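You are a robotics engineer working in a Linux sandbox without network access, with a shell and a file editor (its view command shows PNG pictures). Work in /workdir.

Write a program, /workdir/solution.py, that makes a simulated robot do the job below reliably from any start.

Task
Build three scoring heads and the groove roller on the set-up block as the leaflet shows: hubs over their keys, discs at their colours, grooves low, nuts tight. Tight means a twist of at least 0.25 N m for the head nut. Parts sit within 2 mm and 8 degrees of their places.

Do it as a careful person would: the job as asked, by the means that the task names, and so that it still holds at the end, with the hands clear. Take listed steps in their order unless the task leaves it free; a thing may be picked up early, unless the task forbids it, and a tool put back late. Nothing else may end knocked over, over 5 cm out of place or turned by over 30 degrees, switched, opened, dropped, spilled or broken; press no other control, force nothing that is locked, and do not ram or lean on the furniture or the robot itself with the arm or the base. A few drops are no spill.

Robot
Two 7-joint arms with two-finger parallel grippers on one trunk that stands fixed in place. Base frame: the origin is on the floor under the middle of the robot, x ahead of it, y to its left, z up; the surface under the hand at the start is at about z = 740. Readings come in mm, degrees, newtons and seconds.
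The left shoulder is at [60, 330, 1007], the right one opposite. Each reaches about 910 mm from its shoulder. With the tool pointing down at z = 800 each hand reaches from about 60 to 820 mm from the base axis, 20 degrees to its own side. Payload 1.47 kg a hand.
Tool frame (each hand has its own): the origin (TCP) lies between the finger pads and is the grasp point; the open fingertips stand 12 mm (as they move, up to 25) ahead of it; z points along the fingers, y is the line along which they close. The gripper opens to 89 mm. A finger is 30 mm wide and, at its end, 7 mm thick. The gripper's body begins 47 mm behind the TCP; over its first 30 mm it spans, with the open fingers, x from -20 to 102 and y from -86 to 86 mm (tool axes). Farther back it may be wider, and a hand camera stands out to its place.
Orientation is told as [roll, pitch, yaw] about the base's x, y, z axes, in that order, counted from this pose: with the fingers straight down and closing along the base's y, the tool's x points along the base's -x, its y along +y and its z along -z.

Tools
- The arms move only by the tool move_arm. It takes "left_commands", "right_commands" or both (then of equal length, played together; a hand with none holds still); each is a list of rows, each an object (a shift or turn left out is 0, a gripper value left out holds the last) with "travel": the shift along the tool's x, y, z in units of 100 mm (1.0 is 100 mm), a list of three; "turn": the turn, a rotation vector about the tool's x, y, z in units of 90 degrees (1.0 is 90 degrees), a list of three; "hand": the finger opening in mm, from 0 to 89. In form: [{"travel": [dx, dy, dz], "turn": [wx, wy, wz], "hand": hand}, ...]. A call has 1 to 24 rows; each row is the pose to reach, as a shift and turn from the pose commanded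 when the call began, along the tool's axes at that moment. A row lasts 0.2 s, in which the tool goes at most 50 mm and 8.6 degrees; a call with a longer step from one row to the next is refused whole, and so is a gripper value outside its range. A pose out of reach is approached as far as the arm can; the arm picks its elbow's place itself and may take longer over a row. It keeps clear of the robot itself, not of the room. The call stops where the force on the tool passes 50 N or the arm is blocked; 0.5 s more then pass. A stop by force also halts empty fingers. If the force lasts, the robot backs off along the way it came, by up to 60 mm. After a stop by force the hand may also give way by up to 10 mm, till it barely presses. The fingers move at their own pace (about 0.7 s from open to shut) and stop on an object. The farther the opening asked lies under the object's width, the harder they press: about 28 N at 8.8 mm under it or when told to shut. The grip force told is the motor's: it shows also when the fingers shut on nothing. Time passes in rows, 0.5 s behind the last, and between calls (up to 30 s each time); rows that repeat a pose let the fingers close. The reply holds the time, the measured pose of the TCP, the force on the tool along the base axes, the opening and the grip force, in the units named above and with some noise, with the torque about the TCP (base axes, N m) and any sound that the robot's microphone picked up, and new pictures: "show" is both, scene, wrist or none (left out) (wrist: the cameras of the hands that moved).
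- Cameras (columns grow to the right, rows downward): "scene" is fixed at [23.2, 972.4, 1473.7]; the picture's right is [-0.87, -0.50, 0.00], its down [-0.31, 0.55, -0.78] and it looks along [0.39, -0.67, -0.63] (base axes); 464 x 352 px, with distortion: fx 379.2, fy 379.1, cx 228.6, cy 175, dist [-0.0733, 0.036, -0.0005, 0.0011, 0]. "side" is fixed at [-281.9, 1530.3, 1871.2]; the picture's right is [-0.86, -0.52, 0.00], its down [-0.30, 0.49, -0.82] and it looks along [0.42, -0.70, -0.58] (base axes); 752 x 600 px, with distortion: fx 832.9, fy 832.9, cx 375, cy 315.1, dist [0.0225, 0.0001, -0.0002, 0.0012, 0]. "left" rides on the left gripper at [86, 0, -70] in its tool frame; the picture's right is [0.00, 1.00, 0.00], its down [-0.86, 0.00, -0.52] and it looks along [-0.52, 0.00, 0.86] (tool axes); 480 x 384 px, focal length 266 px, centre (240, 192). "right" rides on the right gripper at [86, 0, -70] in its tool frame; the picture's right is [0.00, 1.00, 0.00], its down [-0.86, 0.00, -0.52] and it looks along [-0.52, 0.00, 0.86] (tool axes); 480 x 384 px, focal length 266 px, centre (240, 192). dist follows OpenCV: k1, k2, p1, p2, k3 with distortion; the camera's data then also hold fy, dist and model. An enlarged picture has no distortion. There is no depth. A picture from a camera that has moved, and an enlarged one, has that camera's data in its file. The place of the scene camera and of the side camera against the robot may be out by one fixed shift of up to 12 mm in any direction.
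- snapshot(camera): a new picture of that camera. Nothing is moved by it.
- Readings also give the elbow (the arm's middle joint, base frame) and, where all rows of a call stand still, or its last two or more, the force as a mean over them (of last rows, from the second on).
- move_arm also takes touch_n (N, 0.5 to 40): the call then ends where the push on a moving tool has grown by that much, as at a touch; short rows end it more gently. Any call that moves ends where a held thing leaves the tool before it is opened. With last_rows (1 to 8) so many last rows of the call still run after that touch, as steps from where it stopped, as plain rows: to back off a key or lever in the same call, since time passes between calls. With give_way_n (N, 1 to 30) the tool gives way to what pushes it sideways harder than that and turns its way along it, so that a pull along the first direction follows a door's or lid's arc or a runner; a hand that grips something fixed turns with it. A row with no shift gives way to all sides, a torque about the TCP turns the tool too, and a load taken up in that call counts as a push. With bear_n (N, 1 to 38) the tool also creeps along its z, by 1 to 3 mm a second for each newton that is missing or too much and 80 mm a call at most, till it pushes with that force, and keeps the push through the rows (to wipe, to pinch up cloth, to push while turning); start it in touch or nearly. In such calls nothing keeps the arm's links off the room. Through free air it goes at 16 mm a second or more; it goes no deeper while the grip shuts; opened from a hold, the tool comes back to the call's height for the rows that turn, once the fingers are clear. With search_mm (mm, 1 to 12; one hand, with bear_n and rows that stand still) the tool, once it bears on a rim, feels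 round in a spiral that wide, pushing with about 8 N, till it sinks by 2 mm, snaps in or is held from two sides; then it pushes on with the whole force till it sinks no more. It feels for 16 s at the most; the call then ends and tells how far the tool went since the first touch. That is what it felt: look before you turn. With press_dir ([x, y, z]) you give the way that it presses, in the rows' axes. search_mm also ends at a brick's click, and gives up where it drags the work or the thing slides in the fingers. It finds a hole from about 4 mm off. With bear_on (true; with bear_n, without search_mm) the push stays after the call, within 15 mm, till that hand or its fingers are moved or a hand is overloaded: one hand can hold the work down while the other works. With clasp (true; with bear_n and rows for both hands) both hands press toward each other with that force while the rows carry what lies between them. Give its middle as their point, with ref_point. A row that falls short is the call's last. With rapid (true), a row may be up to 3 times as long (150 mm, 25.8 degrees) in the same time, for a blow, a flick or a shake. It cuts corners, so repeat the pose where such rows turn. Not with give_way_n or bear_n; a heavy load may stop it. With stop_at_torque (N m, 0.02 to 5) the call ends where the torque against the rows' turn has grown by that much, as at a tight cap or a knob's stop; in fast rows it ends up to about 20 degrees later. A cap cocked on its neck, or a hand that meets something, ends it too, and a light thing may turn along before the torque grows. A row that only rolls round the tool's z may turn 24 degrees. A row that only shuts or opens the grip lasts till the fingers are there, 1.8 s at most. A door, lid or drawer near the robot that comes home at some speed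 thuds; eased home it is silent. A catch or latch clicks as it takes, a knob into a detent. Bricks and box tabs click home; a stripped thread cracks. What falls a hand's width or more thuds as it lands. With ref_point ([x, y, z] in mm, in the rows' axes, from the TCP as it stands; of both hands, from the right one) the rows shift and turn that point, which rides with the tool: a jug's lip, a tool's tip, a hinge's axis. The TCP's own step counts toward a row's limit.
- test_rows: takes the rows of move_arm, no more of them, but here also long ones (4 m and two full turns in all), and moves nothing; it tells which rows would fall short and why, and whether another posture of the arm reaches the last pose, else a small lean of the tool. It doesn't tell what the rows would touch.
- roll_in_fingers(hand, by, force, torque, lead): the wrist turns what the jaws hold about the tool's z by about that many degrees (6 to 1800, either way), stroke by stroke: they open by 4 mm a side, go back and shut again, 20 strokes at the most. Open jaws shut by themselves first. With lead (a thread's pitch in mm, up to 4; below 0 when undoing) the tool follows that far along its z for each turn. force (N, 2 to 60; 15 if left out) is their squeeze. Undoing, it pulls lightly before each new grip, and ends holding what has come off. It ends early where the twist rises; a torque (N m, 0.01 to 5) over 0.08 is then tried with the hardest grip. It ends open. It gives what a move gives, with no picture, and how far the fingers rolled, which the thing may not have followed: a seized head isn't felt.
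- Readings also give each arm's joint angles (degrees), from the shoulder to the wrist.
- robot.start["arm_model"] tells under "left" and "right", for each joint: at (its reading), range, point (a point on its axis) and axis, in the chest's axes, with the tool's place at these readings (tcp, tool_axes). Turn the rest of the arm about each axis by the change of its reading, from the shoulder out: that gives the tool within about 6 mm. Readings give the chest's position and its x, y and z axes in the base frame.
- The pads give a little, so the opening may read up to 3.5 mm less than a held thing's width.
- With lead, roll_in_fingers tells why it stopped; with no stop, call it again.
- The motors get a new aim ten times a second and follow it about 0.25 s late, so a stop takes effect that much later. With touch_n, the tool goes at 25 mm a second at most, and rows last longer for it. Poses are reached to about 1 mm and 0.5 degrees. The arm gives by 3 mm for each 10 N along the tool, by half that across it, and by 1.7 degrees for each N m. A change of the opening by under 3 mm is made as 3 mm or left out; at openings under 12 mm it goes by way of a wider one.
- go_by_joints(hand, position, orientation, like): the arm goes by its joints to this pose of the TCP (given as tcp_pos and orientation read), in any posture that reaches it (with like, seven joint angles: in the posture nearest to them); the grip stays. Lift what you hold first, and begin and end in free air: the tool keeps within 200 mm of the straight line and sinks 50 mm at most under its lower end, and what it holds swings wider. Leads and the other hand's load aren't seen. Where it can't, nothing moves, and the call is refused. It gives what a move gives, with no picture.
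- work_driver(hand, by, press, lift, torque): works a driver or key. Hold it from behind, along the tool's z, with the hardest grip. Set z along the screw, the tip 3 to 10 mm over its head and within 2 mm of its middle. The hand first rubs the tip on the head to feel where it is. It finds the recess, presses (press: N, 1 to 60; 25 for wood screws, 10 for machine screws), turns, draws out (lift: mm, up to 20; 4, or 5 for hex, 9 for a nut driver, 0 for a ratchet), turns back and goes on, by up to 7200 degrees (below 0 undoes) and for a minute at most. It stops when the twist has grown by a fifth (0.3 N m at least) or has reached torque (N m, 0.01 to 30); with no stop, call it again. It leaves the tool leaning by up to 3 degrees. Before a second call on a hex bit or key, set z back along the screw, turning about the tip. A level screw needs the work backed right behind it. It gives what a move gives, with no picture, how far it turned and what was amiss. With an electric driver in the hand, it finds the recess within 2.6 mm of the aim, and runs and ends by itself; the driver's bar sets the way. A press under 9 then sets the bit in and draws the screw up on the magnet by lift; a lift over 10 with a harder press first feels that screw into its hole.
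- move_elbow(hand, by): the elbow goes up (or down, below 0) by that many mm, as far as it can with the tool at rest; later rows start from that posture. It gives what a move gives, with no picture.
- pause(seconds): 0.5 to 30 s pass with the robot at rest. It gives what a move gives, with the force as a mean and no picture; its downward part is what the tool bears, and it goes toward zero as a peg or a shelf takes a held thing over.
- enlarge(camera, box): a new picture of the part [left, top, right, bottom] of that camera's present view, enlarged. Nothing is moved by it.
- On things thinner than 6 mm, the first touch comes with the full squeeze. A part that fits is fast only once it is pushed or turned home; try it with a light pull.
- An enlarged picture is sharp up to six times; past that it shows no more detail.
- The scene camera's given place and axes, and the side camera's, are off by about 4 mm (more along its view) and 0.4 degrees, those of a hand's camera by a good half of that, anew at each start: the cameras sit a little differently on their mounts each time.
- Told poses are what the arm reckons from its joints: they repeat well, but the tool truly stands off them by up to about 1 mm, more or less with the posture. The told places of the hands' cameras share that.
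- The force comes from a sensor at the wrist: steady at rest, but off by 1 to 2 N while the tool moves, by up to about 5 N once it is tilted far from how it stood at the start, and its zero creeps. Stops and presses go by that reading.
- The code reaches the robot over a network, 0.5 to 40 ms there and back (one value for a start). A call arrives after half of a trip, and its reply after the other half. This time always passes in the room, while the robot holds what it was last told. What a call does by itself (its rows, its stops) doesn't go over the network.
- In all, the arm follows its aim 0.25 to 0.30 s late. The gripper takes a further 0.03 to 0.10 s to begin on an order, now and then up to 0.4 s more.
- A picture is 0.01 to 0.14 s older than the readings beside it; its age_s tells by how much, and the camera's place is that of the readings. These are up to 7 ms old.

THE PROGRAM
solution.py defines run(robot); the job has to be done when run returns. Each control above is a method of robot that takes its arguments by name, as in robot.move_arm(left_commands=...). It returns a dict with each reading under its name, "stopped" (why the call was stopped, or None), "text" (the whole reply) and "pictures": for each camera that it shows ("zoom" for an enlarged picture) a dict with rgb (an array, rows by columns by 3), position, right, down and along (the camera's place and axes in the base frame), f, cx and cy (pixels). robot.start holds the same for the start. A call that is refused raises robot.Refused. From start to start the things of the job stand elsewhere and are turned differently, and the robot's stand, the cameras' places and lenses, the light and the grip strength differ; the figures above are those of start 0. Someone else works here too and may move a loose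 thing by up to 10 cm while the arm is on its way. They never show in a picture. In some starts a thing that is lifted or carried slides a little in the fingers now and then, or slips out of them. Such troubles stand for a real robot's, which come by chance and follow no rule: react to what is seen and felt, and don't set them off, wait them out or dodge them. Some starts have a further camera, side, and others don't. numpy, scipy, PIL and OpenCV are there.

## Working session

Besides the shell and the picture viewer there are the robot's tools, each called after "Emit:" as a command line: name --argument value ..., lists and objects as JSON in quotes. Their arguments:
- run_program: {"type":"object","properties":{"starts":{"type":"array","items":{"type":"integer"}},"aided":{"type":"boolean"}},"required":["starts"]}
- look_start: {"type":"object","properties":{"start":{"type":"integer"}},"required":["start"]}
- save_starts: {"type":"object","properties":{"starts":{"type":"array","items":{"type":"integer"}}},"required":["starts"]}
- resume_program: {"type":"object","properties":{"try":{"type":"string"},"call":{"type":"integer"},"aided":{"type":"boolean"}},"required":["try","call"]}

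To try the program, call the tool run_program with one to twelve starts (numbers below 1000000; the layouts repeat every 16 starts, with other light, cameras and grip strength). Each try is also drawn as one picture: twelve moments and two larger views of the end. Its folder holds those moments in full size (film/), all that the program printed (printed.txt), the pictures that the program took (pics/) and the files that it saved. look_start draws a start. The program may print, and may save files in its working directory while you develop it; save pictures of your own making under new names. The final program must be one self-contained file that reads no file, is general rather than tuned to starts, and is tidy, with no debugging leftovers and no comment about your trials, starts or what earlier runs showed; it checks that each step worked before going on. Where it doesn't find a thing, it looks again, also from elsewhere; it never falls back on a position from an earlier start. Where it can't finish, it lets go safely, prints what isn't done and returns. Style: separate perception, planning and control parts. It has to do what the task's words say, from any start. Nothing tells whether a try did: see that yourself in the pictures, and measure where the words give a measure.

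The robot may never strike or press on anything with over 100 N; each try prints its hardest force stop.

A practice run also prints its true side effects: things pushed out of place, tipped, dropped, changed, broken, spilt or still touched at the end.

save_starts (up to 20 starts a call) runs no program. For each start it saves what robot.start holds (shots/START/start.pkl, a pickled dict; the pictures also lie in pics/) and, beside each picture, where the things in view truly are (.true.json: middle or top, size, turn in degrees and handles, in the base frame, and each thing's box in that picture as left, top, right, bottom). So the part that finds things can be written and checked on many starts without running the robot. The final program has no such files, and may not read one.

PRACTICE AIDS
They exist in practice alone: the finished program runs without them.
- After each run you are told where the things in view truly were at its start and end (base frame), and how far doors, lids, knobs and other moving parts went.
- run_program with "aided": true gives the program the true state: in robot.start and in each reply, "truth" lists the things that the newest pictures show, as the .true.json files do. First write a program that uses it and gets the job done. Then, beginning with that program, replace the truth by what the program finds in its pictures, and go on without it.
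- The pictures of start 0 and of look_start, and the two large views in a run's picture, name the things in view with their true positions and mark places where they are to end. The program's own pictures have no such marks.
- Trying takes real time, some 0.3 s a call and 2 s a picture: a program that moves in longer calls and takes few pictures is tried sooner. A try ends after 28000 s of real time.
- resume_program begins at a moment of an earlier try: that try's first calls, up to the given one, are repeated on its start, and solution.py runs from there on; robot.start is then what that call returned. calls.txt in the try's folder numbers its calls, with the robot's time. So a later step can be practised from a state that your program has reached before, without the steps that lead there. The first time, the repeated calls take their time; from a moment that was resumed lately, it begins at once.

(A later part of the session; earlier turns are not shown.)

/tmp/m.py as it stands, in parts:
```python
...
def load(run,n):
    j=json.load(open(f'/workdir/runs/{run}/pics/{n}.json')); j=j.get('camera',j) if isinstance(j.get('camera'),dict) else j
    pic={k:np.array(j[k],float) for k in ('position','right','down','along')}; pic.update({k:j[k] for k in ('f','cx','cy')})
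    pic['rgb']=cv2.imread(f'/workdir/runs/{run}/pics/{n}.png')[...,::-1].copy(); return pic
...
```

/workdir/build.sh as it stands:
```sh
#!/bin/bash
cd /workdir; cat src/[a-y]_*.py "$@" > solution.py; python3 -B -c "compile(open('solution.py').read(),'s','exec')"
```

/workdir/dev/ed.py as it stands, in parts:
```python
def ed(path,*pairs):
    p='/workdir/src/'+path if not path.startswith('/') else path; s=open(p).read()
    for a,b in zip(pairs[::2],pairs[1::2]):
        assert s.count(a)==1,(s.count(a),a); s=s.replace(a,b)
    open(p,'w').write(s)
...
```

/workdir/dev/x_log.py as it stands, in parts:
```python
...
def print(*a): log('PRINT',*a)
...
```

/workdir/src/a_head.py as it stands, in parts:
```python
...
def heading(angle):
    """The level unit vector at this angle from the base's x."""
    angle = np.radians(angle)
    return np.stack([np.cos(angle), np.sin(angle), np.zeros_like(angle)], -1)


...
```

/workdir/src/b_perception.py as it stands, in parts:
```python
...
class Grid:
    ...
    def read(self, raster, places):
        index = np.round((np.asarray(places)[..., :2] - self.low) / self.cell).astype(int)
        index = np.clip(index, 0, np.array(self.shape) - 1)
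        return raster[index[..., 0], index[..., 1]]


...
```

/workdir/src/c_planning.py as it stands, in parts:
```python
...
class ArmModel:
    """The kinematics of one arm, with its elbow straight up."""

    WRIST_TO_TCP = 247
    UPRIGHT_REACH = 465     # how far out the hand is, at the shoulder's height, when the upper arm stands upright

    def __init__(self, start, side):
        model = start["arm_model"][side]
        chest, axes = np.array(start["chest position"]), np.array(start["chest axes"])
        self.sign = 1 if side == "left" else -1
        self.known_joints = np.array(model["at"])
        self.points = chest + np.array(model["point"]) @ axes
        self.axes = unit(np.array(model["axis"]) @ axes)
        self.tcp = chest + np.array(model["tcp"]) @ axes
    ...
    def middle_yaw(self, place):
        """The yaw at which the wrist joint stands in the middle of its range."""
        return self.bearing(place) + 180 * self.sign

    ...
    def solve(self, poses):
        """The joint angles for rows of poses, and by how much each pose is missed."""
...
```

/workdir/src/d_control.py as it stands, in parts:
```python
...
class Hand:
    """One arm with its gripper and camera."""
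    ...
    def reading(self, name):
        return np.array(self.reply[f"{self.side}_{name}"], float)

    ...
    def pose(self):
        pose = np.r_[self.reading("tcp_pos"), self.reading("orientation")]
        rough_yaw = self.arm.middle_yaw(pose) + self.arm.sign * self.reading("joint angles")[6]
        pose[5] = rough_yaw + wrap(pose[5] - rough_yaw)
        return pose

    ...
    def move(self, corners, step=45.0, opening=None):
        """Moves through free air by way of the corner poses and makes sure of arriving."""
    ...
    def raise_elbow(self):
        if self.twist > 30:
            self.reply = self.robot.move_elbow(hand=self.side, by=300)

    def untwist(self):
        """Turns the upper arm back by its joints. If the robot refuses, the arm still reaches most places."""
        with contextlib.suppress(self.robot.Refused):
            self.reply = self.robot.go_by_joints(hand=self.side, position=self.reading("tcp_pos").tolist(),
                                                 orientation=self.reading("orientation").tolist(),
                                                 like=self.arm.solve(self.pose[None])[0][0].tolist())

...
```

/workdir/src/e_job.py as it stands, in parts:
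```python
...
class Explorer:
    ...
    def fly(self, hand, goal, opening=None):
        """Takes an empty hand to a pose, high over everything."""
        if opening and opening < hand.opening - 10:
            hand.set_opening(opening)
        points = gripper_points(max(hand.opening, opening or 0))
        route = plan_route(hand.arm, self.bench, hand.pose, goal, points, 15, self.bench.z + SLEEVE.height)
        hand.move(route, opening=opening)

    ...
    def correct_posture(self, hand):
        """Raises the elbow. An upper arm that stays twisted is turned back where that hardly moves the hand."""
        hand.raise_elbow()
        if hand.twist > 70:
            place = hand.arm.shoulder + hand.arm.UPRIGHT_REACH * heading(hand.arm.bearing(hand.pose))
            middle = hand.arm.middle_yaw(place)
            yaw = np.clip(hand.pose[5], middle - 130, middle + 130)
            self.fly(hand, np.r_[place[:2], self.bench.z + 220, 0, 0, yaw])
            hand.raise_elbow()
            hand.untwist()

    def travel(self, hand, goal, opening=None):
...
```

```bash
cd /workdir && python3 - <<'E'
import pickle,glob,numpy as np
for r in sorted(glob.glob('runs/*03[2-4]*')):
    try: d=pickle.load(open(r+'/moves.pkl','rb'))
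    except Exception as e: print(r,e); continue
    for side in ('left','right'):
        J=np.array([m['j1'] for m in d['moves'] if m['side']==side])
        if len(J): print(r,side,len(J),'j1',np.round([J[:,0].min(),J[:,0].max()]),'j2',np.round([J[:,1].min(),J[:,1].max()]),'j3',np.round([J[:,2].min(),J[:,2].max()]),(np.abs(J[:,2])>70).sum())
print(d['start']['arm_model']['right']['range'])
for r in ('runs/032_start311','runs/033_start311','runs/034_start311'):
  d=pickle.load(open(r+'/moves.pkl','rb'));print(r)
  for m in [m for m in d['moves'] if m['side']=='right'][:32]:
    print(m['call'],np.round(m['j0']).astype(int).tolist(),'->',np.round(m['j1']).astype(int).tolist(),np.round(m['p1']).astype(int).tolist())
E
for r in runs/033*; do echo == $r; grep -n -A1 -E "UNTWIST|MOVEFAIL|ROUTEFAIL" $r/log.txt | cut -c1-220 | head -30; done
```

```text
runs/032_start301 left 31 j1 [ 62. 176.] j2 [-92.  -6.] j3 [-150.  -56.] 30
runs/032_start301 right 5 j1 [-18.  31.] j2 [-46.  35.] j3 [-58.  13.] 0
runs/032_start311 left 161 j1 [-52.  56.] j2 [-28.  62.] j3 [-42.  53.] 0
runs/032_start311 right 49 j1 [-19.  37.] j2 [-50.  46.] j3 [-60.  24.] 0
runs/033_start301 right 1 j1 [31. 31.] j2 [-46. -46.] j3 [-58. -58.] 0
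runs/033_start310 left 189 j1 [-25.  48.] j2 [-23.  72.] j3 [-26.  38.] 0
runs/033_start310 right 26 j1 [-69.  40.] j2 [-50.  65.] j3 [-60.  64.] 0
runs/033_start311 left 190 j1 [-52.  56.] j2 [-25.  63.] j3 [-38.  53.] 0
runs/033_start311 right 60 j1 [-70.  35.] j2 [-50.  78.] j3 [-60.  58.] 0
runs/034_start301 left 200 j1 [-48.  93.] j2 [-21.  65.] j3 [-87.  45.] 1
runs/034_start301 right 38 j1 [-18.  82.] j2 [-47.  74.] j3 [-59.  24.] 0
runs/034_start311 left 178 j1 [-53.  58.] j2 [-29.  64.] j3 [-41.  57.] 0
runs/034_start311 right 72 j1 [-146.  113.] j2 [-53.  81.] j3 [-156.  149.] 35
[[-175.0, 175.0], [-116.0, 118.0], [-175.0, 175.0], [-3.0, 181.0], [-175.0, 175.0], [-95.0, 178.0], [-175.0, 175.0]]
runs/032_start311
1 [76, -40, -41, 117, -25, 94, -139] -> [35, -50, -60, 135, -42, 79, -98] [336, -562, 960, 0, 0, -85]
59 [-5, -24, -32, 138, -14, 64, -123] -> [30, -3, -11, 121, -1, 62, -156] [488, -185, 962, 0, 0, -4]
66 [30, -3, -11, 121, -1, 62, -156] -> [20, -7, -20, 125, -2, 61, -155] [494, -333, 961, 0, 0, -23]
68 [20, -7, -20, 125, -2, 61, -155] -> [14, 38, -15, 66, 9, 78, -162] [703, -280, 962, 0, 0, -18]
70 [14, 38, -15, 66, 9, 78, -162] -> [-2, -25, -34, 138, -16, 64, -122] [336, -562, 959, 0, 0, -85]
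120 [-15, -22, -23, 139, -10, 62, -127] -> [7, 19, -6, 113, 2, 49, -151] [588, -322, 855, 0, 0, -30]
122 [7, 19, -6, 113, 2, 49, -151] -> [17, 24, -17, 106, 9, 52, -64] [613, -316, 854, 0, 0, -120]
124 [17, 24, -17, 106, 9, 52, -64] -> [28, 28, -33, 104, 19, 53, 16] [618, -340, 854, 0, 0, -210]
127 [17, 25, -20, 105, 11, 52, 21] -> [31, 24, -36, 110, 18, 51, 106] [595, -346, 855, 0, 0, -300]
130 [20, 21, -23, 111, 11, 50, 111] -> [3, 29, -4, 83, 2, 67, -1] [671, -331, 929, 0, 0, -180]
133 [3, 29, -4, 83, 2, 67, -1] -> [-11, 6, 15, 117, -2, 58, -145] [546, -298, 930, 0, 0, -30]
135 [-11, 6, 15, 117, -2, 58, -145] -> [7, 37, 14, 68, -8, 76, -97] [678, -155, 956, 0, 0, -63]
137 [7, 37, 14, 68, -8, 76, -97] -> [23, 18, 24, 93, -8, 71, -70] [467, 51, 984, 0, 0, -61]
139 [23, 18, 24, 93, -8, 71, -70] -> [-4, 7, 4, 137, 0, 36, -120] [485, -335, 813, 0, 0, -61]
142 [-4, 7, 4, 137, 0, 36, -120] -> [-4, 8, 4, 137, -1, 34, -119] [488, -334, 803, 0, 0, -61]
148 [-4, 11, 4, 137, -1, 32, -119] -> [10, 19, 11, 124, -5, 38, -96] [518, -155, 796, 0, 0, -59]
150 [10, 19, 11, 124, -5, 38, -96] -> [10, 21, 10, 124, -6, 36, -96] [520, -156, 784, 0, 0, -59]
153 [10, 22, 10, 124, -6, 35, -96] -> [10, 17, 11, 123, -5, 40, -97] [520, -156, 815, 0, 0, -59]
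155 [10, 17, 11, 123, -5, 40, -97] -> [-19, -22, -19, 139, -8, 62, -128] [337, -562, 959, 0, 0, -85]
364 [-19, -22, -19, 139, -8, 62, -128] -> [3, 30, 8, 78, -4, 73, 140] [670, -233, 958, 0, 0, -308]
366 [3, 30, 8, 78, -4, 73, 140] -> [19, 7, 18, 106, -2, 67, 160] [466, -27, 982, 0, 0, -301]
368 [19, 7, 18, 106, -2, 67, 160] -> [8, 31, 10, 103, -8, 47, 150] [607, -156, 810, 0, 0, -307]
371 [8, 31, 10, 103, -8, 47, 150] -> [9, 32, 10, 102, -8, 46, 150] [606, -154, 798, 0, 0, -308]
376 [9, 33, 10, 103, -8, 45, 150] -> [14, 26, 11, 117, -8, 38, 155] [532, -111, 774, 0, 0, -305]
378 [14, 26, 11, 117, -8, 38, 155] -> [15, 27, 11, 116, -8, 37, 156] [533, -110, 771, 0, 0, -305]
381 [15, 28, 10, 116, -8, 36, 156] -> [14, 24, 11, 116, -7, 40, 155] [533, -110, 793, 0, 0, -305]
384 [14, 24, 11, 116, -7, 40, 155] -> [-7, -24, -30, 138, -13, 64, -124] [337, -562, 961, 0, 0, -85]
420 [-7, -24, -30, 138, -13, 64, -124] -> [12, 30, -3, 78, 2, 72, 136] [670, -233, 957, 0, 0, -308]
422 [12, 30, -3, 78, 2, 72, 136] -> [30, 6, 7, 107, -1, 66, 159] [466, -26, 983, 0, 0, -302]
424 [30, 6, 7, 107, -1, 66, 159] -> [13, 27, -4, 108, 2, 45, 133] [604, -242, 809, 0, 0, -306]
427 [13, 27, -4, 108, 2, 45, 133] -> [13, 29, -4, 108, 3, 44, 133] [607, -243, 797, 0, 0, -306]
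433 [13, 29, -4, 108, 3, 43, 133] -> [24, 26, 1, 117, 0, 37, 150] [532, -112, 775, 0, 0, -305]
runs/033_start311
1 [76, -40, -41, 117, -25, 94, -139] -> [35, -50, -60, 135, -42, 79, -98] [336, -562, 960, 0, 0, -85]
59 [-6, -24, -31, 138, -13, 64, -123] -> [29, -3, -10, 121, 0, 62, -157] [489, -186, 961, 0, 0, -4]
66 [29, -3, -10, 121, 0, 62, -157] -> [19, -7, -19, 125, -2, 62, -155] [494, -333, 961, 0, 0, -24]
68 [19, -7, -19, 125, -2, 62, -155] -> [13, 37, -14, 66, 8, 77, -162] [702, -279, 962, 0, 0, -18]
70 [13, 37, -14, 66, 8, 77, -162] -> [-2, -25, -34, 138, -15, 64, -122] [336, -562, 959, 0, 0, -85]
120 [-16, -22, -22, 139, -9, 62, -128] -> [5, 19, -5, 113, 2, 48, -150] [589, -322, 854, 0, 0, -30]
122 [5, 19, -5, 113, 2, 48, -150] -> [16, 24, -16, 106, 8, 52, -64] [613, -316, 854, 0, 0, -120]
124 [16, 24, -16, 106, 8, 52, -64] -> [27, 28, -32, 104, 18, 54, 17] [619, -340, 854, 0, 0, -210]
127 [16, 25, -19, 104, 10, 52, 22] -> [30, 24, -34, 111, 17, 51, 107] [595, -346, 854, 0, 0, -300]
130 [16, 21, -19, 111, 9, 49, 112] -> [0, 29, 0, 84, 0, 67, 0] [671, -332, 929, 0, 0, -180]
133 [0, 29, 0, 84, 0, 67, 0] -> [-15, 6, 19, 117, -2, 58, -144] [547, -297, 930, 0, 0, -30]
135 [-15, 6, 19, 117, -2, 58, -144] -> [5, 37, 17, 68, -10, 76, -96] [677, -156, 956, 0, 0, -63]
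137 [5, 37, 17, 68, -10, 76, -96] -> [21, 18, 27, 93, -8, 71, -70] [467, 52, 984, 0, 0, -62]
139 [21, 18, 27, 93, -8, 71, -70] -> [-7, 7, 7, 137, -1, 36, -120] [485, -334, 813, 0, 0, -60]
142 [-7, 7, 7, 137, -1, 36, -120] -> [-7, 9, 6, 137, -2, 34, -118] [489, -335, 803, 0, 0, -60]
148 [-7, 11, 6, 138, -3, 32, -118] -> [8, 19, 13, 123, -7, 38, -95] [521, -156, 797, 0, 0, -60]
150 [8, 19, 13, 123, -7, 38, -95] -> [8, 21, 13, 123, -8, 37, -95] [519, -156, 784, 0, 0, -59]
153 [8, 22, 12, 123, -8, 36, -94] -> [8, 17, 14, 123, -6, 41, -96] [520, -156, 814, 0, 0, -59]
155 [8, 17, 14, 123, -6, 41, -96] -> [-21, -22, -17, 139, -7, 62, -129] [334, -562, 961, 0, 0, -85]
383 [-21, -22, -17, 139, -7, 62, -129] -> [1, 31, 11, 78, -6, 73, 140] [669, -230, 956, 0, 0, -308]
385 [1, 31, 11, 78, -6, 73, 140] -> [17, 7, 21, 107, -3, 67, 161] [466, -26, 982, 0, 0, -302]
387 [17, 7, 21, 107, -3, 67, 161] -> [6, 31, 13, 102, -9, 48, 151] [606, -155, 809, 0, 0, -307]
390 [6, 31, 13, 102, -9, 48, 151] -> [7, 32, 12, 102, -9, 46, 151] [607, -154, 798, 0, 0, -307]
391 [7, 32, 12, 102, -9, 46, 151] -> [6, 32, 13, 103, -9, 46, 151] [607, -156, 798, 0, 0, -307]
396 [7, 33, 12, 103, -9, 44, 151] -> [12, 27, 13, 117, -10, 38, 157] [531, -111, 775, 0, 0, -305]
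398 [12, 27, 13, 117, -10, 38, 157] -> [12, 27, 13, 116, -10, 37, 157] [533, -111, 770, 0, 0, -305]
401 [12, 28, 13, 116, -10, 36, 157] -> [12, 25, 13, 116, -9, 40, 156] [533, -112, 792, 0, 0, -305]
404 [12, 25, 13, 116, -9, 40, 156] -> [-9, -23, -28, 139, -12, 63, -125] [335, -562, 958, 0, 0, -85]
439 [-9, -23, -28, 139, -12, 63, -125] -> [10, 30, -2, 78, 1, 72, 137] [670, -232, 957, 0, 0, -308]
441 [10, 30, -2, 78, 1, 72, 137] -> [28, 7, 9, 106, -1, 68, 159] [466, -26, 984, 0, 0, -302]
443 [28, 7, 9, 106, -1, 68, 159] -> [9, 27, 0, 109, 0, 44, 135] [604, -243, 809, 0, 0, -306]
446 [9, 27, 0, 109, 0, 44, 135] -> [9, 28, 0, 108, 0, 43, 135] [607, -243, 798, 0, 0, -306]
runs/034_start311
1 [76, -40, -41, 117, -25, 94, -139] -> [35, -50, -60, 136, -42, 79, -98] [335, -562, 960, 0, 0, -85]
60 [-6, -24, -31, 138, -14, 64, -123] -> [29, -3, -11, 121, -1, 62, -156] [489, -185, 961, 0, 0, -4]
67 [29, -3, -11, 121, -1, 62, -156] -> [20, -6, -19, 125, -2, 61, -155] [495, -334, 961, 0, 0, -23]
69 [20, -6, -19, 125, -2, 61, -155] -> [14, 38, -14, 66, 9, 77, -162] [702, -280, 961, 0, 0, -18]
71 [14, 38, -14, 66, 9, 77, -162] -> [-3, -25, -34, 139, -15, 63, -122] [336, -562, 958, 0, 0, -85]
112 [-16, -22, -22, 139, -9, 62, -128] -> [19, -5, 0, 136, 0, 49, -149] [450, -198, 890, 0, 0, -12]
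115 [19, -5, 0, 136, 0, 49, -149] -> [24, 7, 4, 131, -1, 42, -139] [456, -116, 840, 0, 0, -12]
117 [24, 7, 4, 131, -1, 42, -139] -> [-14, -23, -24, 139, -10, 63, -126] [334, -561, 961, 0, 0, -85]
141 [-14, -23, -24, 139, -10, 63, -126] -> [8, 19, -7, 112, 3, 49, -151] [589, -322, 853, 0, 0, -30]
143 [8, 19, -7, 112, 3, 49, -151] -> [18, 24, -18, 106, 9, 51, -65] [612, -316, 854, 0, 0, -120]
145 [18, 24, -18, 106, 9, 51, -65] -> [28, 28, -34, 104, 19, 53, 16] [619, -340, 854, 0, 0, -210]
148 [19, 26, -23, 105, 12, 52, 21] -> [33, 25, -38, 110, 19, 52, 105] [595, -346, 855, 0, 0, -300]
151 [21, 22, -24, 110, 12, 50, 110] -> [4, 29, -5, 84, 2, 67, -1] [670, -332, 930, 0, 0, -180]
154 [4, 29, -5, 84, 2, 67, -1] -> [-10, 6, 14, 117, -1, 58, -145] [547, -298, 930, 0, 0, -30]
156 [-10, 6, 14, 117, -1, 58, -145] -> [19, 18, 29, 93, -9, 71, -69] [466, 51, 983, 0, 0, -61]
159 [19, 18, 29, 93, -9, 71, -69] -> [-9, 7, 8, 138, -1, 36, -119] [484, -334, 813, 0, 0, -61]
162 [-9, 7, 8, 138, -1, 36, -119] -> [-9, 9, 8, 137, -2, 34, -119] [488, -336, 803, 0, 0, -61]
168 [-9, 11, 8, 137, -3, 32, -118] -> [6, 20, 14, 123, -7, 38, -95] [519, -156, 796, 0, 0, -59]
170 [6, 20, 14, 123, -7, 38, -95] -> [7, 21, 14, 123, -8, 36, -94] [520, -156, 784, 0, 0, -59]
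173 [7, 22, 14, 123, -8, 35, -94] -> [6, 17, 15, 123, -6, 41, -95] [520, -156, 815, 0, 0, -59]
175 [6, 17, 15, 123, -6, 41, -95] -> [-22, -22, -16, 139, -6, 62, -130] [336, -562, 960, 0, 0, -85]
389 [-22, -22, -16, 139, -6, 62, -130] -> [-75, -30, 97, 104, 30, 74, 136] [469, -27, 981, 0, 0, -302]
392 [-86, -14, 117, 106, 14, 69, 148] -> [-78, 1, 115, 119, -1, 61, 131] [434, -53, 960, 0, 0, -273]
395 [-119, 1, 156, 119, 0, 61, 130] -> [-144, -35, 141, 77, 22, 75, 125] [669, -232, 957, 0, 0, -308]
398 [-152, -32, 153, 78, 15, 73, 129] -> [-130, 0, 139, 118, 0, 62, 130] [519, -256, 960, 0, 0, -301]
402 [-130, 0, 139, 118, 0, 62, 130] -> [-134, -35, 147, 102, 24, 50, 129] [607, -156, 810, 0, 0, -307]
405 [-134, -35, 147, 102, 24, 50, 129] -> [-134, -36, 148, 102, 25, 49, 129] [606, -155, 798, 0, 0, -308]
410 [-135, -37, 149, 102, 25, 48, 129] -> [-126, -30, 149, 116, 24, 40, 134] [532, -110, 775, 0, 0, -305]
412 [-126, -30, 149, 116, 24, 40, 134] -> [-126, -31, 149, 116, 24, 39, 133] [533, -112, 770, 0, 0, -305]
413 [-126, -31, 149, 116, 24, 39, 133] -> [-126, -31, 149, 115, 24, 40, 134] [533, -110, 770, 0, 0, -306]
416 [-126, -32, 149, 116, 25, 39, 133] -> [-123, -28, 146, 116, 23, 43, 134] [532, -111, 793, 0, 0, -306]
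419 [-123, -28, 146, 116, 23, 43, 134] -> [-142, 53, 119, 135, -45, 82, -95] [337, -561, 960, 0, 0, -85]
== runs/033_start301
2:   2    4.9 ROUTEFAIL 1 [547.5 299.3 1021.0 0.0 0.0 0.0] [524.2 300.8 960.0 0.0 0.0 0.0]
3-   3    6.0   ~move_elbow  left hand out of reach, approached as far as the arm can: row 1
4:   3    6.0 ROUTEFAIL 1 [547.5 299.3 1020.8 0.0 0.0 0.0] [524.2 300.8 960.0 0.0 0.0 0.0]
5-   4    7.0   ~move_elbow  left hand out of reach, approached as far as the arm can: row 1
6:   4    7.0 ROUTEFAIL 1 [547.5 299.4 1020.9 0.0 0.0 0.0] [524.3 300.9 960.0 0.0 0.0 0.0]
7-   5    8.0   ~move_elbow  left hand out of reach, approached as far as the arm can: row 1
8:   5    8.0 ROUTEFAIL 1 [547.5 299.4 1020.8 0.0 0.0 0.0] [524.3 300.9 960.0 0.0 0.0 0.0]
9-   6    8.9   ~move_elbow  left hand out of reach, approached as far as the arm can: row 1
10:   6    8.9 ROUTEFAIL 1 [547.5 299.4 1020.9 0.0 0.0 0.0] [524.3 300.9 960.0 0.0 0.0 0.0]
11-   7    9.8   ~move_elbow  left hand out of reach, approached as far as the arm can: row 1
12:   7    9.8 ROUTEFAIL 1 [547.5 299.4 1020.9 0.0 0.0 0.0] [524.3 300.9 960.0 0.0 0.0 0.0]
13-   8   10.8   ~move_elbow  left hand out of reach, approached as far as the arm can: row 1
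14:   8   10.8 ROUTEFAIL 1 [547.5 299.4 1020.9 0.0 0.0 0.0] [524.3 300.9 960.0 0.0 0.0 0.0]
15-   9   11.7   ~move_elbow  left hand out of reach, approached as far as the arm can: row 1
16:   9   11.7 ROUTEFAIL 1 [547.5 299.4 1020.9 0.0 0.0 0.0] [524.3 300.9 960.0 0.0 0.0 0.0]
17-  10   12.7   ~move_elbow  left hand out of reach, approached as far as the arm can: row 1
18:  10   12.7 ROUTEFAIL 1 [547.5 299.4 1020.9 0.0 0.0 0.0] [524.3 300.9 960.0 0.0 0.0 0.0]
19-  11   13.6   ~move_elbow  left hand out of reach, approached as far as the arm can: row 1
20:  11   13.6 ROUTEFAIL 1 [547.5 299.4 1020.8 0.0 0.0 0.0] [524.3 300.9 960.0 0.0 0.0 0.0]
21-  12   14.5   ~move_elbow  left hand out of reach, approached as far as the arm can: row 1
22:  12   14.5 ROUTEFAIL 1 [547.5 299.4 1020.9 0.0 0.0 0.0] [524.3 300.9 960.0 0.0 0.0 0.0]
23-  13   15.5   ~move_elbow  left hand out of reach, approached as far as the arm can: row 1
24:  13   15.5 ROUTEFAIL 1 [547.5 299.4 1020.8 0.0 0.0 0.0] [524.3 300.9 960.0 0.0 0.0 0.0]
25-  14   16.4   ~move_elbow  left hand out of reach, approached as far as the arm can: row 1
26:  14   16.4 ROUTEFAIL 1 [547.5 299.4 1020.9 0.0 0.0 0.0] [524.3 300.9 960.0 0.0 0.0 0.0]
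27-  15   17.3   ~move_elbow  left hand out of reach, approached as far as the arm can: row 1
28:  15   17.3 ROUTEFAIL 1 [547.5 299.4 1020.9 0.0 0.0 0.0] [524.3 300.9 960.0 0.0 0.0 0.0]
29-  16   18.3   ~move_elbow  left hand out of reach, approached as far as the arm can: row 1
30:  16   18.3 ROUTEFAIL 1 [547.5 299.4 1020.9 0.0 0.0 0.0] [524.3 300.9 960.0 0.0 0.0 0.0]
31-  17   19.2   ~move_elbow  left hand out of reach, approached as far as the arm can: row 1
== runs/033_start310
105: 102  130.2   MOVEFAIL left from [417.5 -130.8 784.9 -0.3 0.2 -11.9] j [29.4 37.9 26.5 99.5 -21.3 47.6 -126.3] to [547.1 119.7 834.5 0.0 -0.2 1.3] got [443.9 50.0 793.5 0.0 -0.1 -4.3] j [8.7 19.0 27.4 126.9 -14.6 36.
106- 102  130.2   !slide_on  Setback('stopped in row 20 (left hand): the held thing left the tool; the commanded pose is now the measured one')
--
185: 160  214.9   MOVEFAIL left from [521.4 304.2 782.1 0.0 0.1 21.7] j [-13.0 17.2 16.0 130.1 -8.4 33.6 -149.1] to [547.8 213.9 807.7 0.0 0.1 11.6] got [521.4 304.1 783.2 0.0 0.2 21.7] j [-13.0 17.1 16.0 130.0 -8.3 33.9
186- 160  214.9   !slide_on  Setback('stopped in row 1 (left hand): the held thing left the tool; the commanded pose is now the measured one')
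== runs/033_start311
665: 613 1315.5    ROUTEFAIL -1 [334.0 -560.6 958.3 0.1 0.0 -85.1] [886.3 -242.6 802.6 0.0 30.0 -168.9]
666- 613 1315.5    !pick  Unreachable('no way there')
--
718: 653 1382.6 MOVEFAIL left from [683.8 17.4 851.5 0.5 1.3 -1.2] j [21.2 58.7 12.3 47.1 -10.7 76.4 -150.8] to [593.7 57.3 949.3 0.0 0.0 20.4] got [598.0 63.0 959.2 -0.9 -1.0 20.7] j [20.4 25.0 7.6 85.5 -3.6 68.3 -130.7
719- 655 1385.7 fit_leaning nut V200 [597.6 163.7 780.8] [0.000 0.000 1.000] 2 = fit[598.0 164.7 779.3] ax[0.005 -0.013 1.000] lean0.8 q0.84 
```

```bash
cd /workdir && cat > dev/x_untwist.py <<'E'

# ---- development: untwist experiments ----
def run(robot):
    hand = Hand(robot, "right"); left = Hand(robot, "left")
    J = lambda: np.round(hand.reading("joint angles")).astype(int).tolist()
    left.move(np.r_[336, 562, 1000, 0, 0, 85][None])
    def goto(reach, bearing, z=960, j7=0):
        place = hand.arm.shoulder + reach * heading(bearing)
        hand.move(np.r_[place[:2], z, 0, 0, hand.arm.middle_yaw(place) - j7][None])
    def joints(like):
        try:
            hand.reply = robot.go_by_joints(hand="right", position=hand.reading("tcp_pos").tolist(), orientation=hand.reading("orientation").tolist(), like=list(map(float, like)))
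            return [l for l in hand.reply["text"].split("\n") if l and not l.startswith(("left_", "right_", "chest", "clock"))]
        except robot.Refused as e:
            return "REFUSED " + str(e)
    goto(500, 0, 1000, -130)
    for reach, bearing, j7 in ((520, 0, -130), (520, 36, 130), (560, 36, 130), (560, 9, 130), (520, -40, -130), (560, -40, -130), (600, 0, 0), (490, 20, 100)):
        try:
            goto(reach, bearing, 960, j7)
            model = hand.arm.solve(hand.pose[None])[0][0]
            print("case", reach, bearing, j7, "at", J(), "model", np.round(model).astype(int).tolist())
            for twist in (150, -150):
                like = model + [-twist, -2 * model[1], twist, 0, 0, 0, 0]
                if abs(like[0]) > 170: continue
                print("  twist", twist, joints(like), J())
                hand.raise_elbow(); print("   raised", J())
                print("   untwist", joints(hand.arm.solve(hand.pose[None])[0][0]), J())
        except Exception as e:
            print("ERR", repr(e), J())
E
./build.sh dev/x_untwist.py
```

```text
(no output)
```

Emit:
run_program --starts '[311]' --aided true

```text
start 311: the program ran to its end; ended at 126 s after 45 calls; force stops 0; side effects: none; picture: runs/037_start311/film.png
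truly, at the start (base frame, mm): head hub middle [461.0, -114.0, 754.0], turned 137.0 degrees; head washer middle [524.0, 475.0, 759.0], turned -95.0 degrees; yellow head disc middle [710.0, 359.0, 758.0], turned -95.0 degrees; head washer middle [515.0, 377.0, 759.0], turned -95.0 degrees; head hub middle [464.0, -202.0, 754.0], turned -143.0 degrees; head washer middle [506.0, 280.0, 759.0], turned -95.0 degrees; red head disc middle [701.0, 261.0, 758.0], turned -25.0 degrees; head washer middle [622.0, 465.0, 759.0], turned -95.0 degrees; head hub middle [489.0, -336.0, 754.0], turned -145.0 degrees; head washer middle [612.0, 368.0, 759.0], turned -95.0 degrees; blue head disc middle [719.0, 456.0, 758.0], turned 45.0 degrees; head washer middle [603.0, 270.0, 759.0], turned -95.0 degrees; bearing sleeve middle [489.0, 12.0, 773.0], turned 137.0 degrees; groove roller middle [699.0, -197.0, 760.0], turned 74.0 degrees; end collar middle [893.0, -242.0, 746.0], turned 68.0 degrees; head nut middle [607.0, -156.0, 761.0], turned -90.0 degrees
truly, at the end (base frame, mm): head hub middle [461.0, -114.0, 754.0], turned 137.0 degrees; head washer middle [524.0, 475.0, 759.0], turned -95.0 degrees; yellow head disc middle [710.0, 359.0, 758.0], turned -95.0 degrees; head washer middle [515.0, 377.0, 759.0], turned -95.0 degrees; head hub middle [464.0, -202.0, 754.0], turned -143.0 degrees; head washer middle [506.0, 280.0, 759.0], turned -95.0 degrees; red head disc middle [701.0, 261.0, 758.0], turned -25.0 degrees; head washer middle [622.0, 465.0, 759.0], turned -95.0 degrees; head hub middle [489.0, -336.0, 754.0], turned -145.0 degrees; head washer middle [612.0, 368.0, 759.0], turned -95.0 degrees; blue head disc middle [719.0, 456.0, 758.0], turned 45.0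 degrees; head washer middle [603.0, 270.0, 759.0], turned -95.0 degrees; bearing sleeve middle [489.0, 12.0, 773.0], turned 137.0 degrees; groove roller middle [699.0, -197.0, 760.0], turned 74.0 degrees; end collar middle [893.0, -242.0, 746.0], turned 68.0 degrees; head nut middle [607.0, -156.0, 761.0], turned -90.0 degrees
case 520 0 -130 at [119, -23, -110, 105, -23, 68, -114] model [0, 10, 0, 106, 0, 64, -130]
  twist 150 [] [-144, -12, 141, 106, 9, 64, -137]
   raised [-144, -12, 141, 106, 9, 64, -137]
   untwist [] [-1, 10, 1, 106, 0, 64, -130]
  twist -150 [] [144, -12, -141, 106, -8, 64, -125]
   raised [144, -12, -141, 106, -8, 64, -125]
   untwist [] [0, 10, 0, 106, 1, 64, -131]
case 520 36 130 at [30, 10, 6, 106, -1, 64, 131] model [36, 10, 0, 106, 0, 64, 130]
  twist 150 [] [-108, -13, 141, 106, 9, 65, 124]
   raised [-108, -13, 141, 106, 9, 65, 124]
   untwist [] [36, 10, 0, 106, 0, 64, 130]
case 560 36 130 at [36, 18, 0, 95, 0, 67, 130] model [36, 18, 0, 95, 0, 67, 130]
  twist 150 [] [-113, -21, 143, 95, 13, 68, 121]
   raised [-134, -18, 168, 96, 4, 67, 128]
   untwist [] [36, 18, 0, 96, 0, 67, 130]
case 560 9 130 at [19, 18, -12, 96, 4, 67, 128] model [9, 18, 0, 96, 0, 67, 130]
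  twist 150 [] [-139, -21, 142, 96, 14, 68, 121]
   raised [-160, -18, 167, 96, 4, 67, 127]
   untwist [] [10, 18, -1, 96, 0, 66, 130]
  twist -150 [] [148, -25, -130, 95, -20, 69, 143]
   raised [154, -22, -139, 95, -15, 68, 140]
   untwist [] [10, 17, -1, 96, 1, 66, 130]
case 520 -40 -130 at [-30, 10, -10, 106, 2, 64, -132] model [-40, 10, 0, 106, 0, 64, -130]
  twist -150 [] [104, -13, -141, 106, -9, 65, -124]
   raised [104, -13, -141, 106, -9, 65, -124]
   untwist [] [-39, 10, -1, 106, 0, 64, -130]
case 560 -40 -130 at [-39, 18, -2, 96, 1, 67, -130] model [-40, 18, 0, 96, 0, 67, -130]
  twist -150 [] [109, -21, -143, 95, -13, 68, -121]
   raised [133, -18, -172, 96, -2, 67, -128]
   untwist [] [-39, 18, -1, 96, 0, 67, -130]
case 600 0 0 at [-2, 26, 2, 84, -1, 70, 1] model [0, 26, 0, 84, 0, 70, 0]
  twist 150 [] [-154, -30, 145, 84, 17, 72, -10]
   raised [-164, -27, 159, 84, 10, 70, -6]
   untwist [] [0, 26, 0, 84, 0, 70, 0]
  twist -150 [] [154, -30, -145, 83, -18, 72, 10]
   raised [163, -27, -158, 84, -10, 70, 6]
   untwist [] [0, 26, 0, 84, 0, 70, 0]
case 490 20 100 at [20, 4, 0, 113, 0, 62, 100] model [20, 4, 0, 113, 0, 63, 100]
  twist 150 [] [-123, -5, 142, 113, 3, 63, 97]
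   raised [-123, -5, 142, 113, 3, 63, 97]
   untwist [] [18, 4, 2, 114, 0, 62, 100]
```

```bash
cd /workdir && python3 - <<'E'
exec(open('dev/ed.py').read())
ed('src/c_planning.py',"""    UPRIGHT_REACH = 465     # how far out the hand is, at the shoulder's height, when the upper arm stands upright
""","""    EASY_REACH = 540        # here the upper arm leans out a little, off the upright at which the shoulder is singular
""")
ed('src/e_job.py',"hand.arm.UPRIGHT_REACH","hand.arm.EASY_REACH",
"""            self.fly(hand, np.r_[place[:2], self.bench.z + 220, 0, 0, yaw])
            hand.raise_elbow()
            hand.untwist()
""","""            self.fly(hand, np.r_[place[:2], self.bench.z + 220, 0, 0, yaw])
            hand.untwist()
""")
E
grep -n "EASY_REACH" src/*.py; awk 'length>120{print FILENAME": "FNR}' src/*.py; ./build.sh dev/x_log.py dev/x_reach.py
```

```text
Traceback (most recent call last):
  File "<stdin>", line 2, in <module>
  File "<string>", line 2, in ed
FileNotFoundError: [Errno 2] No such file or directory: '/workdir/src/src/c_planning.py'
```

Emit:
run_program --starts '[301,311,422,411,407,428]' --aided true

```text
start 301: the program ran to its end; ended at 1315 s after 618 calls; force stops 0; side effects: none; picture: runs/038_start301/film.png
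truly, at the start (base frame, mm): head hub middle [521.0, 22.0, 754.0], turned -11.0 degrees; head washer middle [511.0, 616.0, 759.0], turned -91.0 degrees; yellow head disc middle [705.0, 515.0, 758.0], turned -91.0 degrees; head washer middle [509.0, 518.0, 759.0], turned -91.0 degrees; head hub middle [520.0, -110.0, 754.0], turned -157.0 degrees; head washer middle [508.0, 420.0, 759.0], turned -91.0 degrees; red head disc middle [704.0, 417.0, 758.0], turned -21.0 degrees; head washer middle [609.0, 614.0, 759.0], turned -91.0 degrees; head hub middle [520.0, -236.0, 754.0], turned -178.0 degrees; head washer middle [607.0, 516.0, 759.0], turned -91.0 degrees; blue head disc middle [707.0, 613.0, 758.0], turned 49.0 degrees; head washer middle [606.0, 418.0, 759.0], turned -91.0 degrees; bearing sleeve middle [531.0, 253.0, 773.0], turned 39.0 degrees; groove roller middle [751.0, -61.0, 760.0], turned -28.0 degrees; end collar middle [872.0, -192.0, 746.0], turned -63.0 degrees; head nut middle [657.0, -6.0, 761.0], turned -95.0 degrees
truly, at the end (base frame, mm): head hub middle [647.0, 314.0, 768.0], turned -92.0 degrees; head washer middle [647.0, 126.0, 771.0], turned -147.0 degrees; yellow head disc middle [647.0, 313.0, 768.0], turned -113.0 degrees; head washer middle [647.0, 313.0, 771.0], turned -120.0 degrees; head hub middle [647.0, 220.0, 768.0], turned -94.0 degrees; head washer middle [647.0, 220.0, 765.0], turned -118.0 degrees; red head disc middle [647.0, 219.0, 768.0], turned -44.0 degrees; head washer middle [647.0, 220.0, 771.0], turned -133.0 degrees; head hub middle [647.0, 126.0, 768.0], turned -93.0 degrees; head washer middle [647.0, 126.0, 765.0], turned -136.0 degrees; blue head disc middle [647.0, 126.0, 768.0], turned 0.0 degrees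; head washer middle [647.0, 314.0, 765.0], turned -108.0 degrees; bearing sleeve middle [741.0, 173.0, 787.0], turned 35.0 degrees; groove roller middle [740.0, 173.0, 787.0], turned -27.0 degrees; end collar middle [741.0, 173.0, 813.0], turned -68.0 degrees; head nut middle [647.0, 314.0, 777.0], turned -109.0 degrees

start 311: the program ran to its end; ended at 1425 s after 680 calls; force stops 0; side effects: none; picture: runs/038_start311/film.png
truly, at the start (base frame, mm): head hub middle [461.0, -114.0, 754.0], turned 137.0 degrees; head washer middle [524.0, 475.0, 759.0], turned -95.0 degrees; yellow head disc middle [710.0, 359.0, 758.0], turned -95.0 degrees; head washer middle [515.0, 377.0, 759.0], turned -95.0 degrees; head hub middle [464.0, -202.0, 754.0], turned -143.0 degrees; head washer middle [506.0, 280.0, 759.0], turned -95.0 degrees; red head disc middle [701.0, 261.0, 758.0], turned -25.0 degrees; head washer middle [622.0, 465.0, 759.0], turned -95.0 degrees; head hub middle [489.0, -336.0, 754.0], turned -145.0 degrees; head washer middle [612.0, 368.0, 759.0], turned -95.0 degrees; blue head disc middle [719.0, 456.0, 758.0], turned 45.0 degrees; head washer middle [603.0, 270.0, 759.0], turned -95.0 degrees; bearing sleeve middle [489.0, 12.0, 773.0], turned 137.0 degrees; groove roller middle [699.0, -197.0, 760.0], turned 74.0 degrees; end collar middle [893.0, -242.0, 746.0], turned 68.0 degrees; head nut middle [607.0, -156.0, 761.0], turned -90.0 degrees
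truly, at the end (base frame, mm): head hub middle [597.0, 164.0, 768.0], turned -93.0 degrees; head washer middle [597.0, -25.0, 771.0], turned 89.0 degrees; yellow head disc middle [597.0, 163.0, 768.0], turned -120.0 degrees; head washer middle [597.0, 164.0, 771.0], turned -124.0 degrees; head hub middle [597.0, 70.0, 768.0], turned -92.0 degrees; head washer middle [597.0, 69.0, 765.0], turned -118.0 degrees; red head disc middle [597.0, 69.0, 768.0], turned -49.0 degrees; head washer middle [597.0, 69.0, 771.0], turned -139.0 degrees; head hub middle [597.0, -24.0, 768.0], turned -93.0 degrees; head washer middle [597.0, -25.0, 765.0], turned 102.0 degrees; blue head disc middle [597.0, -25.0, 768.0], turned -124.0 degrees; head washer middle [597.0, 164.0, 765.0], turned -111.0 degrees; bearing sleeve middle [691.0, 23.0, 787.0], turned 137.0 degrees; groove roller middle [691.0, 23.0, 787.0], turned 69.0 degrees; end collar middle [691.0, 23.0, 813.0], turned 34.0 degrees; head nut middle [597.0, 164.0, 777.0], turned -101.0 degrees

start 422: the program ran to its end; ended at 1464 s after 731 calls; force stops 0; side effects: none; picture: runs/038_start422/film.png
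truly, at the start (base frame, mm): head hub middle [425.0, -28.0, 754.0], turned 31.0 degrees; head washer middle [400.0, 487.0, 759.0], turned -83.0 degrees; yellow head disc middle [606.0, 414.0, 758.0], turned -83.0 degrees; head washer middle [412.0, 390.0, 759.0], turned -83.0 degrees; head hub middle [417.0, -131.0, 754.0], turned -103.0 degrees; head washer middle [424.0, 292.0, 759.0], turned -83.0 degrees; red head disc middle [618.0, 317.0, 758.0], turned -13.0 degrees; head washer middle [497.0, 499.0, 759.0], turned -83.0 degrees; head hub middle [441.0, -215.0, 754.0], turned 8.0 degrees; head washer middle [509.0, 402.0, 759.0], turned -83.0 degrees; blue head disc middle [594.0, 511.0, 758.0], turned 57.0 degrees; head washer middle [521.0, 304.0, 759.0], turned -83.0 degrees; bearing sleeve middle [816.0, -127.0, 773.0], turned -43.0 degrees; groove roller middle [637.0, -193.0, 760.0], turned -115.0 degrees; end collar middle [611.0, -70.0, 746.0], turned -37.0 degrees; head nut middle [531.0, -92.0, 761.0], turned -91.0 degrees
truly, at the end (base frame, mm): head hub middle [547.0, 214.0, 768.0], turned -93.0 degrees; head washer middle [547.0, 26.0, 771.0], turned -143.0 degrees; yellow head disc middle [547.0, 214.0, 768.0], turned -108.0 degrees; head washer middle [547.0, 214.0, 771.0], turned -105.0 degrees; head hub middle [547.0, 120.0, 768.0], turned -93.0 degrees; head washer middle [547.0, 119.0, 765.0], turned -103.0 degrees; red head disc middle [547.0, 120.0, 768.0], turned -38.0 degrees; head washer middle [547.0, 120.0, 771.0], turned -172.0 degrees; head hub middle [547.0, 26.0, 768.0], turned -93.0 degrees; head washer middle [547.0, 26.0, 765.0], turned -126.0 degrees; blue head disc middle [547.0, 26.0, 768.0], turned 3.0 degrees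; head washer middle [547.0, 214.0, 765.0], turned -98.0 degrees; bearing sleeve middle [641.0, 73.0, 787.0], turned -35.0 degrees; groove roller middle [642.0, 73.0, 787.0], turned -117.0 degrees; end collar middle [641.0, 73.0, 813.0], turned -34.0 degrees; head nut middle [547.0, 214.0, 777.0], turned -148.0 degrees

start 411: the program ran to its end; ended at 1113 s after 506 calls; force stops 0; side effects: none; picture: runs/038_start411/film.png
truly, at the start (base frame, mm): head hub middle [440.0, 221.0, 754.0], turned -18.0 degrees; head washer middle [414.0, 653.0, 759.0], turned -80.0 degrees; yellow head disc middle [624.0, 591.0, 758.0], turned -80.0 degrees; head washer middle [431.0, 556.0, 759.0], turned -80.0 degrees; head hub middle [409.0, 129.0, 754.0], turned 38.0 degrees; head washer middle [449.0, 460.0, 759.0], turned -80.0 degrees; red head disc middle [642.0, 494.0, 758.0], turned -10.0 degrees; head washer middle [510.0, 670.0, 759.0], turned -80.0 degrees; head hub middle [399.0, -177.0, 754.0], turned 65.0 degrees; head washer middle [528.0, 574.0, 759.0], turned -80.0 degrees; blue head disc middle [607.0, 687.0, 758.0], turned 60.0 degrees; head washer middle [545.0, 477.0, 759.0], turned -80.0 degrees; bearing sleeve middle [408.0, -60.0, 773.0], turned 154.0 degrees; groove roller middle [646.0, 54.0, 760.0], turned -95.0 degrees; end collar middle [746.0, -32.0, 746.0], turned 71.0 degrees; head nut middle [554.0, 40.0, 761.0], turned -86.0 degrees
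truly, at the end (base frame, mm): head hub middle [547.0, 364.0, 768.0], turned -93.0 degrees; head washer middle [547.0, 175.0, 771.0], turned -140.0 degrees; yellow head disc middle [548.0, 364.0, 768.0], turned -103.0 degrees; head washer middle [547.0, 364.0, 771.0], turned -111.0 degrees; head hub middle [547.0, 270.0, 768.0], turned -93.0 degrees; head washer middle [547.0, 270.0, 765.0], turned -112.0 degrees; red head disc middle [547.0, 270.0, 768.0], turned -39.0 degrees; head washer middle [547.0, 270.0, 771.0], turned -130.0 degrees; head hub middle [547.0, 176.0, 768.0], turned -93.0 degrees; head washer middle [547.0, 176.0, 765.0], turned -129.0 degrees; blue head disc middle [547.0, 175.0, 768.0], turned 5.0 degrees; head washer middle [548.0, 363.0, 765.0], turned -97.0 degrees; bearing sleeve middle [641.0, 223.0, 787.0], turned 154.0 degrees; groove roller middle [641.0, 223.0, 787.0], turned -98.0 degrees; end collar middle [641.0, 223.0, 813.0], turned 94.0 degrees; head nut middle [547.0, 364.0, 777.0], turned -100.0 degrees

start 407: the program ran to its end; ended at 1672 s after 814 calls; force stops 0; side effects: none; picture: runs/038_start407/film.png
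truly, at the start (base frame, mm): head hub middle [461.0, -114.0, 754.0], turned 137.0 degrees; head washer middle [524.0, 475.0, 759.0], turned -95.0 degrees; yellow head disc middle [710.0, 359.0, 758.0], turned -95.0 degrees; head washer middle [515.0, 377.0, 759.0], turned -95.0 degrees; head hub middle [465.0, -202.0, 754.0], turned -143.0 degrees; head washer middle [506.0, 280.0, 759.0], turned -95.0 degrees; red head disc middle [701.0, 261.0, 758.0], turned -25.0 degrees; head washer middle [622.0, 466.0, 759.0], turned -95.0 degrees; head hub middle [489.0, -336.0, 754.0], turned -145.0 degrees; head washer middle [612.0, 368.0, 759.0], turned -95.0 degrees; blue head disc middle [719.0, 456.0, 758.0], turned 45.0 degrees; head washer middle [603.0, 270.0, 759.0], turned -95.0 degrees; bearing sleeve middle [489.0, 12.0, 773.0], turned 137.0 degrees; groove roller middle [699.0, -197.0, 760.0], turned 74.0 degrees; end collar middle [893.0, -242.0, 746.0], turned 68.0 degrees; head nut middle [607.0, -156.0, 761.0], turned -90.0 degrees
truly, at the end (base frame, mm): head hub middle [597.0, 164.0, 768.0], turned -92.0 degrees; head washer middle [597.0, -24.0, 771.0], turned -147.0 degrees; yellow head disc middle [597.0, 164.0, 768.0], turned -121.0 degrees; head washer middle [597.0, 163.0, 771.0], turned -144.0 degrees; head hub middle [597.0, 70.0, 768.0], turned -93.0 degrees; head washer middle [597.0, 70.0, 765.0], turned -113.0 degrees; red head disc middle [597.0, 70.0, 768.0], turned -49.0 degrees; head washer middle [597.0, 70.0, 771.0], turned -140.0 degrees; head hub middle [597.0, -24.0, 768.0], turned -91.0 degrees; head washer middle [597.0, -24.0, 765.0], turned -135.0 degrees; blue head disc middle [597.0, -24.0, 768.0], turned 0.0 degrees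; head washer middle [597.0, 164.0, 765.0], turned -109.0 degrees; bearing sleeve middle [691.0, 23.0, 787.0], turned 158.0 degrees; groove roller middle [691.0, 22.0, 787.0], turned 70.0 degrees; end collar middle [691.0, 22.0, 813.0], turned 54.0 degrees; head nut middle [597.0, 164.0, 777.0], turned -99.0 degrees

start 428: the program ran to its end; ended at 1263 s after 587 calls; force stops 0; side effects: none; picture: runs/038_start428/film.png
truly, at the start (base frame, mm): head hub middle [408.0, -71.0, 754.0], turned 35.0 degrees; head washer middle [413.0, 489.0, 759.0], turned -92.0 degrees; yellow head disc middle [606.0, 384.0, 758.0], turned -92.0 degrees; head washer middle [410.0, 391.0, 759.0], turned -92.0 degrees; head hub middle [431.0, -227.0, 754.0], turned -60.0 degrees; head washer middle [406.0, 293.0, 759.0], turned -92.0 degrees; red head disc middle [602.0, 286.0, 758.0], turned -22.0 degrees; head washer middle [511.0, 485.0, 759.0], turned -92.0 degrees; head hub middle [433.0, -358.0, 754.0], turned -88.0 degrees; head washer middle [508.0, 387.0, 759.0], turned -92.0 degrees; blue head disc middle [609.0, 482.0, 758.0], turned 48.0 degrees; head washer middle [504.0, 289.0, 759.0], turned -92.0 degrees; bearing sleeve middle [671.0, -399.0, 773.0], turned 160.0 degrees; groove roller middle [640.0, -164.0, 760.0], turned -85.0 degrees; end collar middle [806.0, -221.0, 746.0], turned -62.0 degrees; head nut middle [546.0, -174.0, 761.0], turned -100.0 degrees
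truly, at the end (base frame, mm): head hub middle [547.0, 164.0, 768.0], turned -93.0 degrees; head washer middle [547.0, -24.0, 771.0], turned -158.0 degrees; yellow head disc middle [547.0, 164.0, 768.0], turned -122.0 degrees; head washer middle [547.0, 164.0, 771.0], turned -125.0 degrees; head hub middle [547.0, 70.0, 768.0], turned -93.0 degrees; head washer middle [547.0, 70.0, 765.0], turned -119.0 degrees; red head disc middle [547.0, 70.0, 768.0], turned -51.0 degrees; head washer middle [547.0, 70.0, 771.0], turned -144.0 degrees; head hub middle [547.0, -24.0, 768.0], turned -93.0 degrees; head washer middle [547.0, -24.0, 765.0], turned -139.0 degrees; blue head disc middle [547.0, -24.0, 768.0], turned -8.0 degrees; head washer middle [547.0, 164.0, 765.0], turned -110.0 degrees; bearing sleeve middle [641.0, 23.0, 787.0], turned 156.0 degrees; groove roller middle [641.0, 22.0, 787.0], turned -77.0 degrees; end collar middle [641.0, 23.0, 813.0], turned -67.0 degrees; head nut middle [547.0, 164.0, 777.0], turned -112.0 degrees
```

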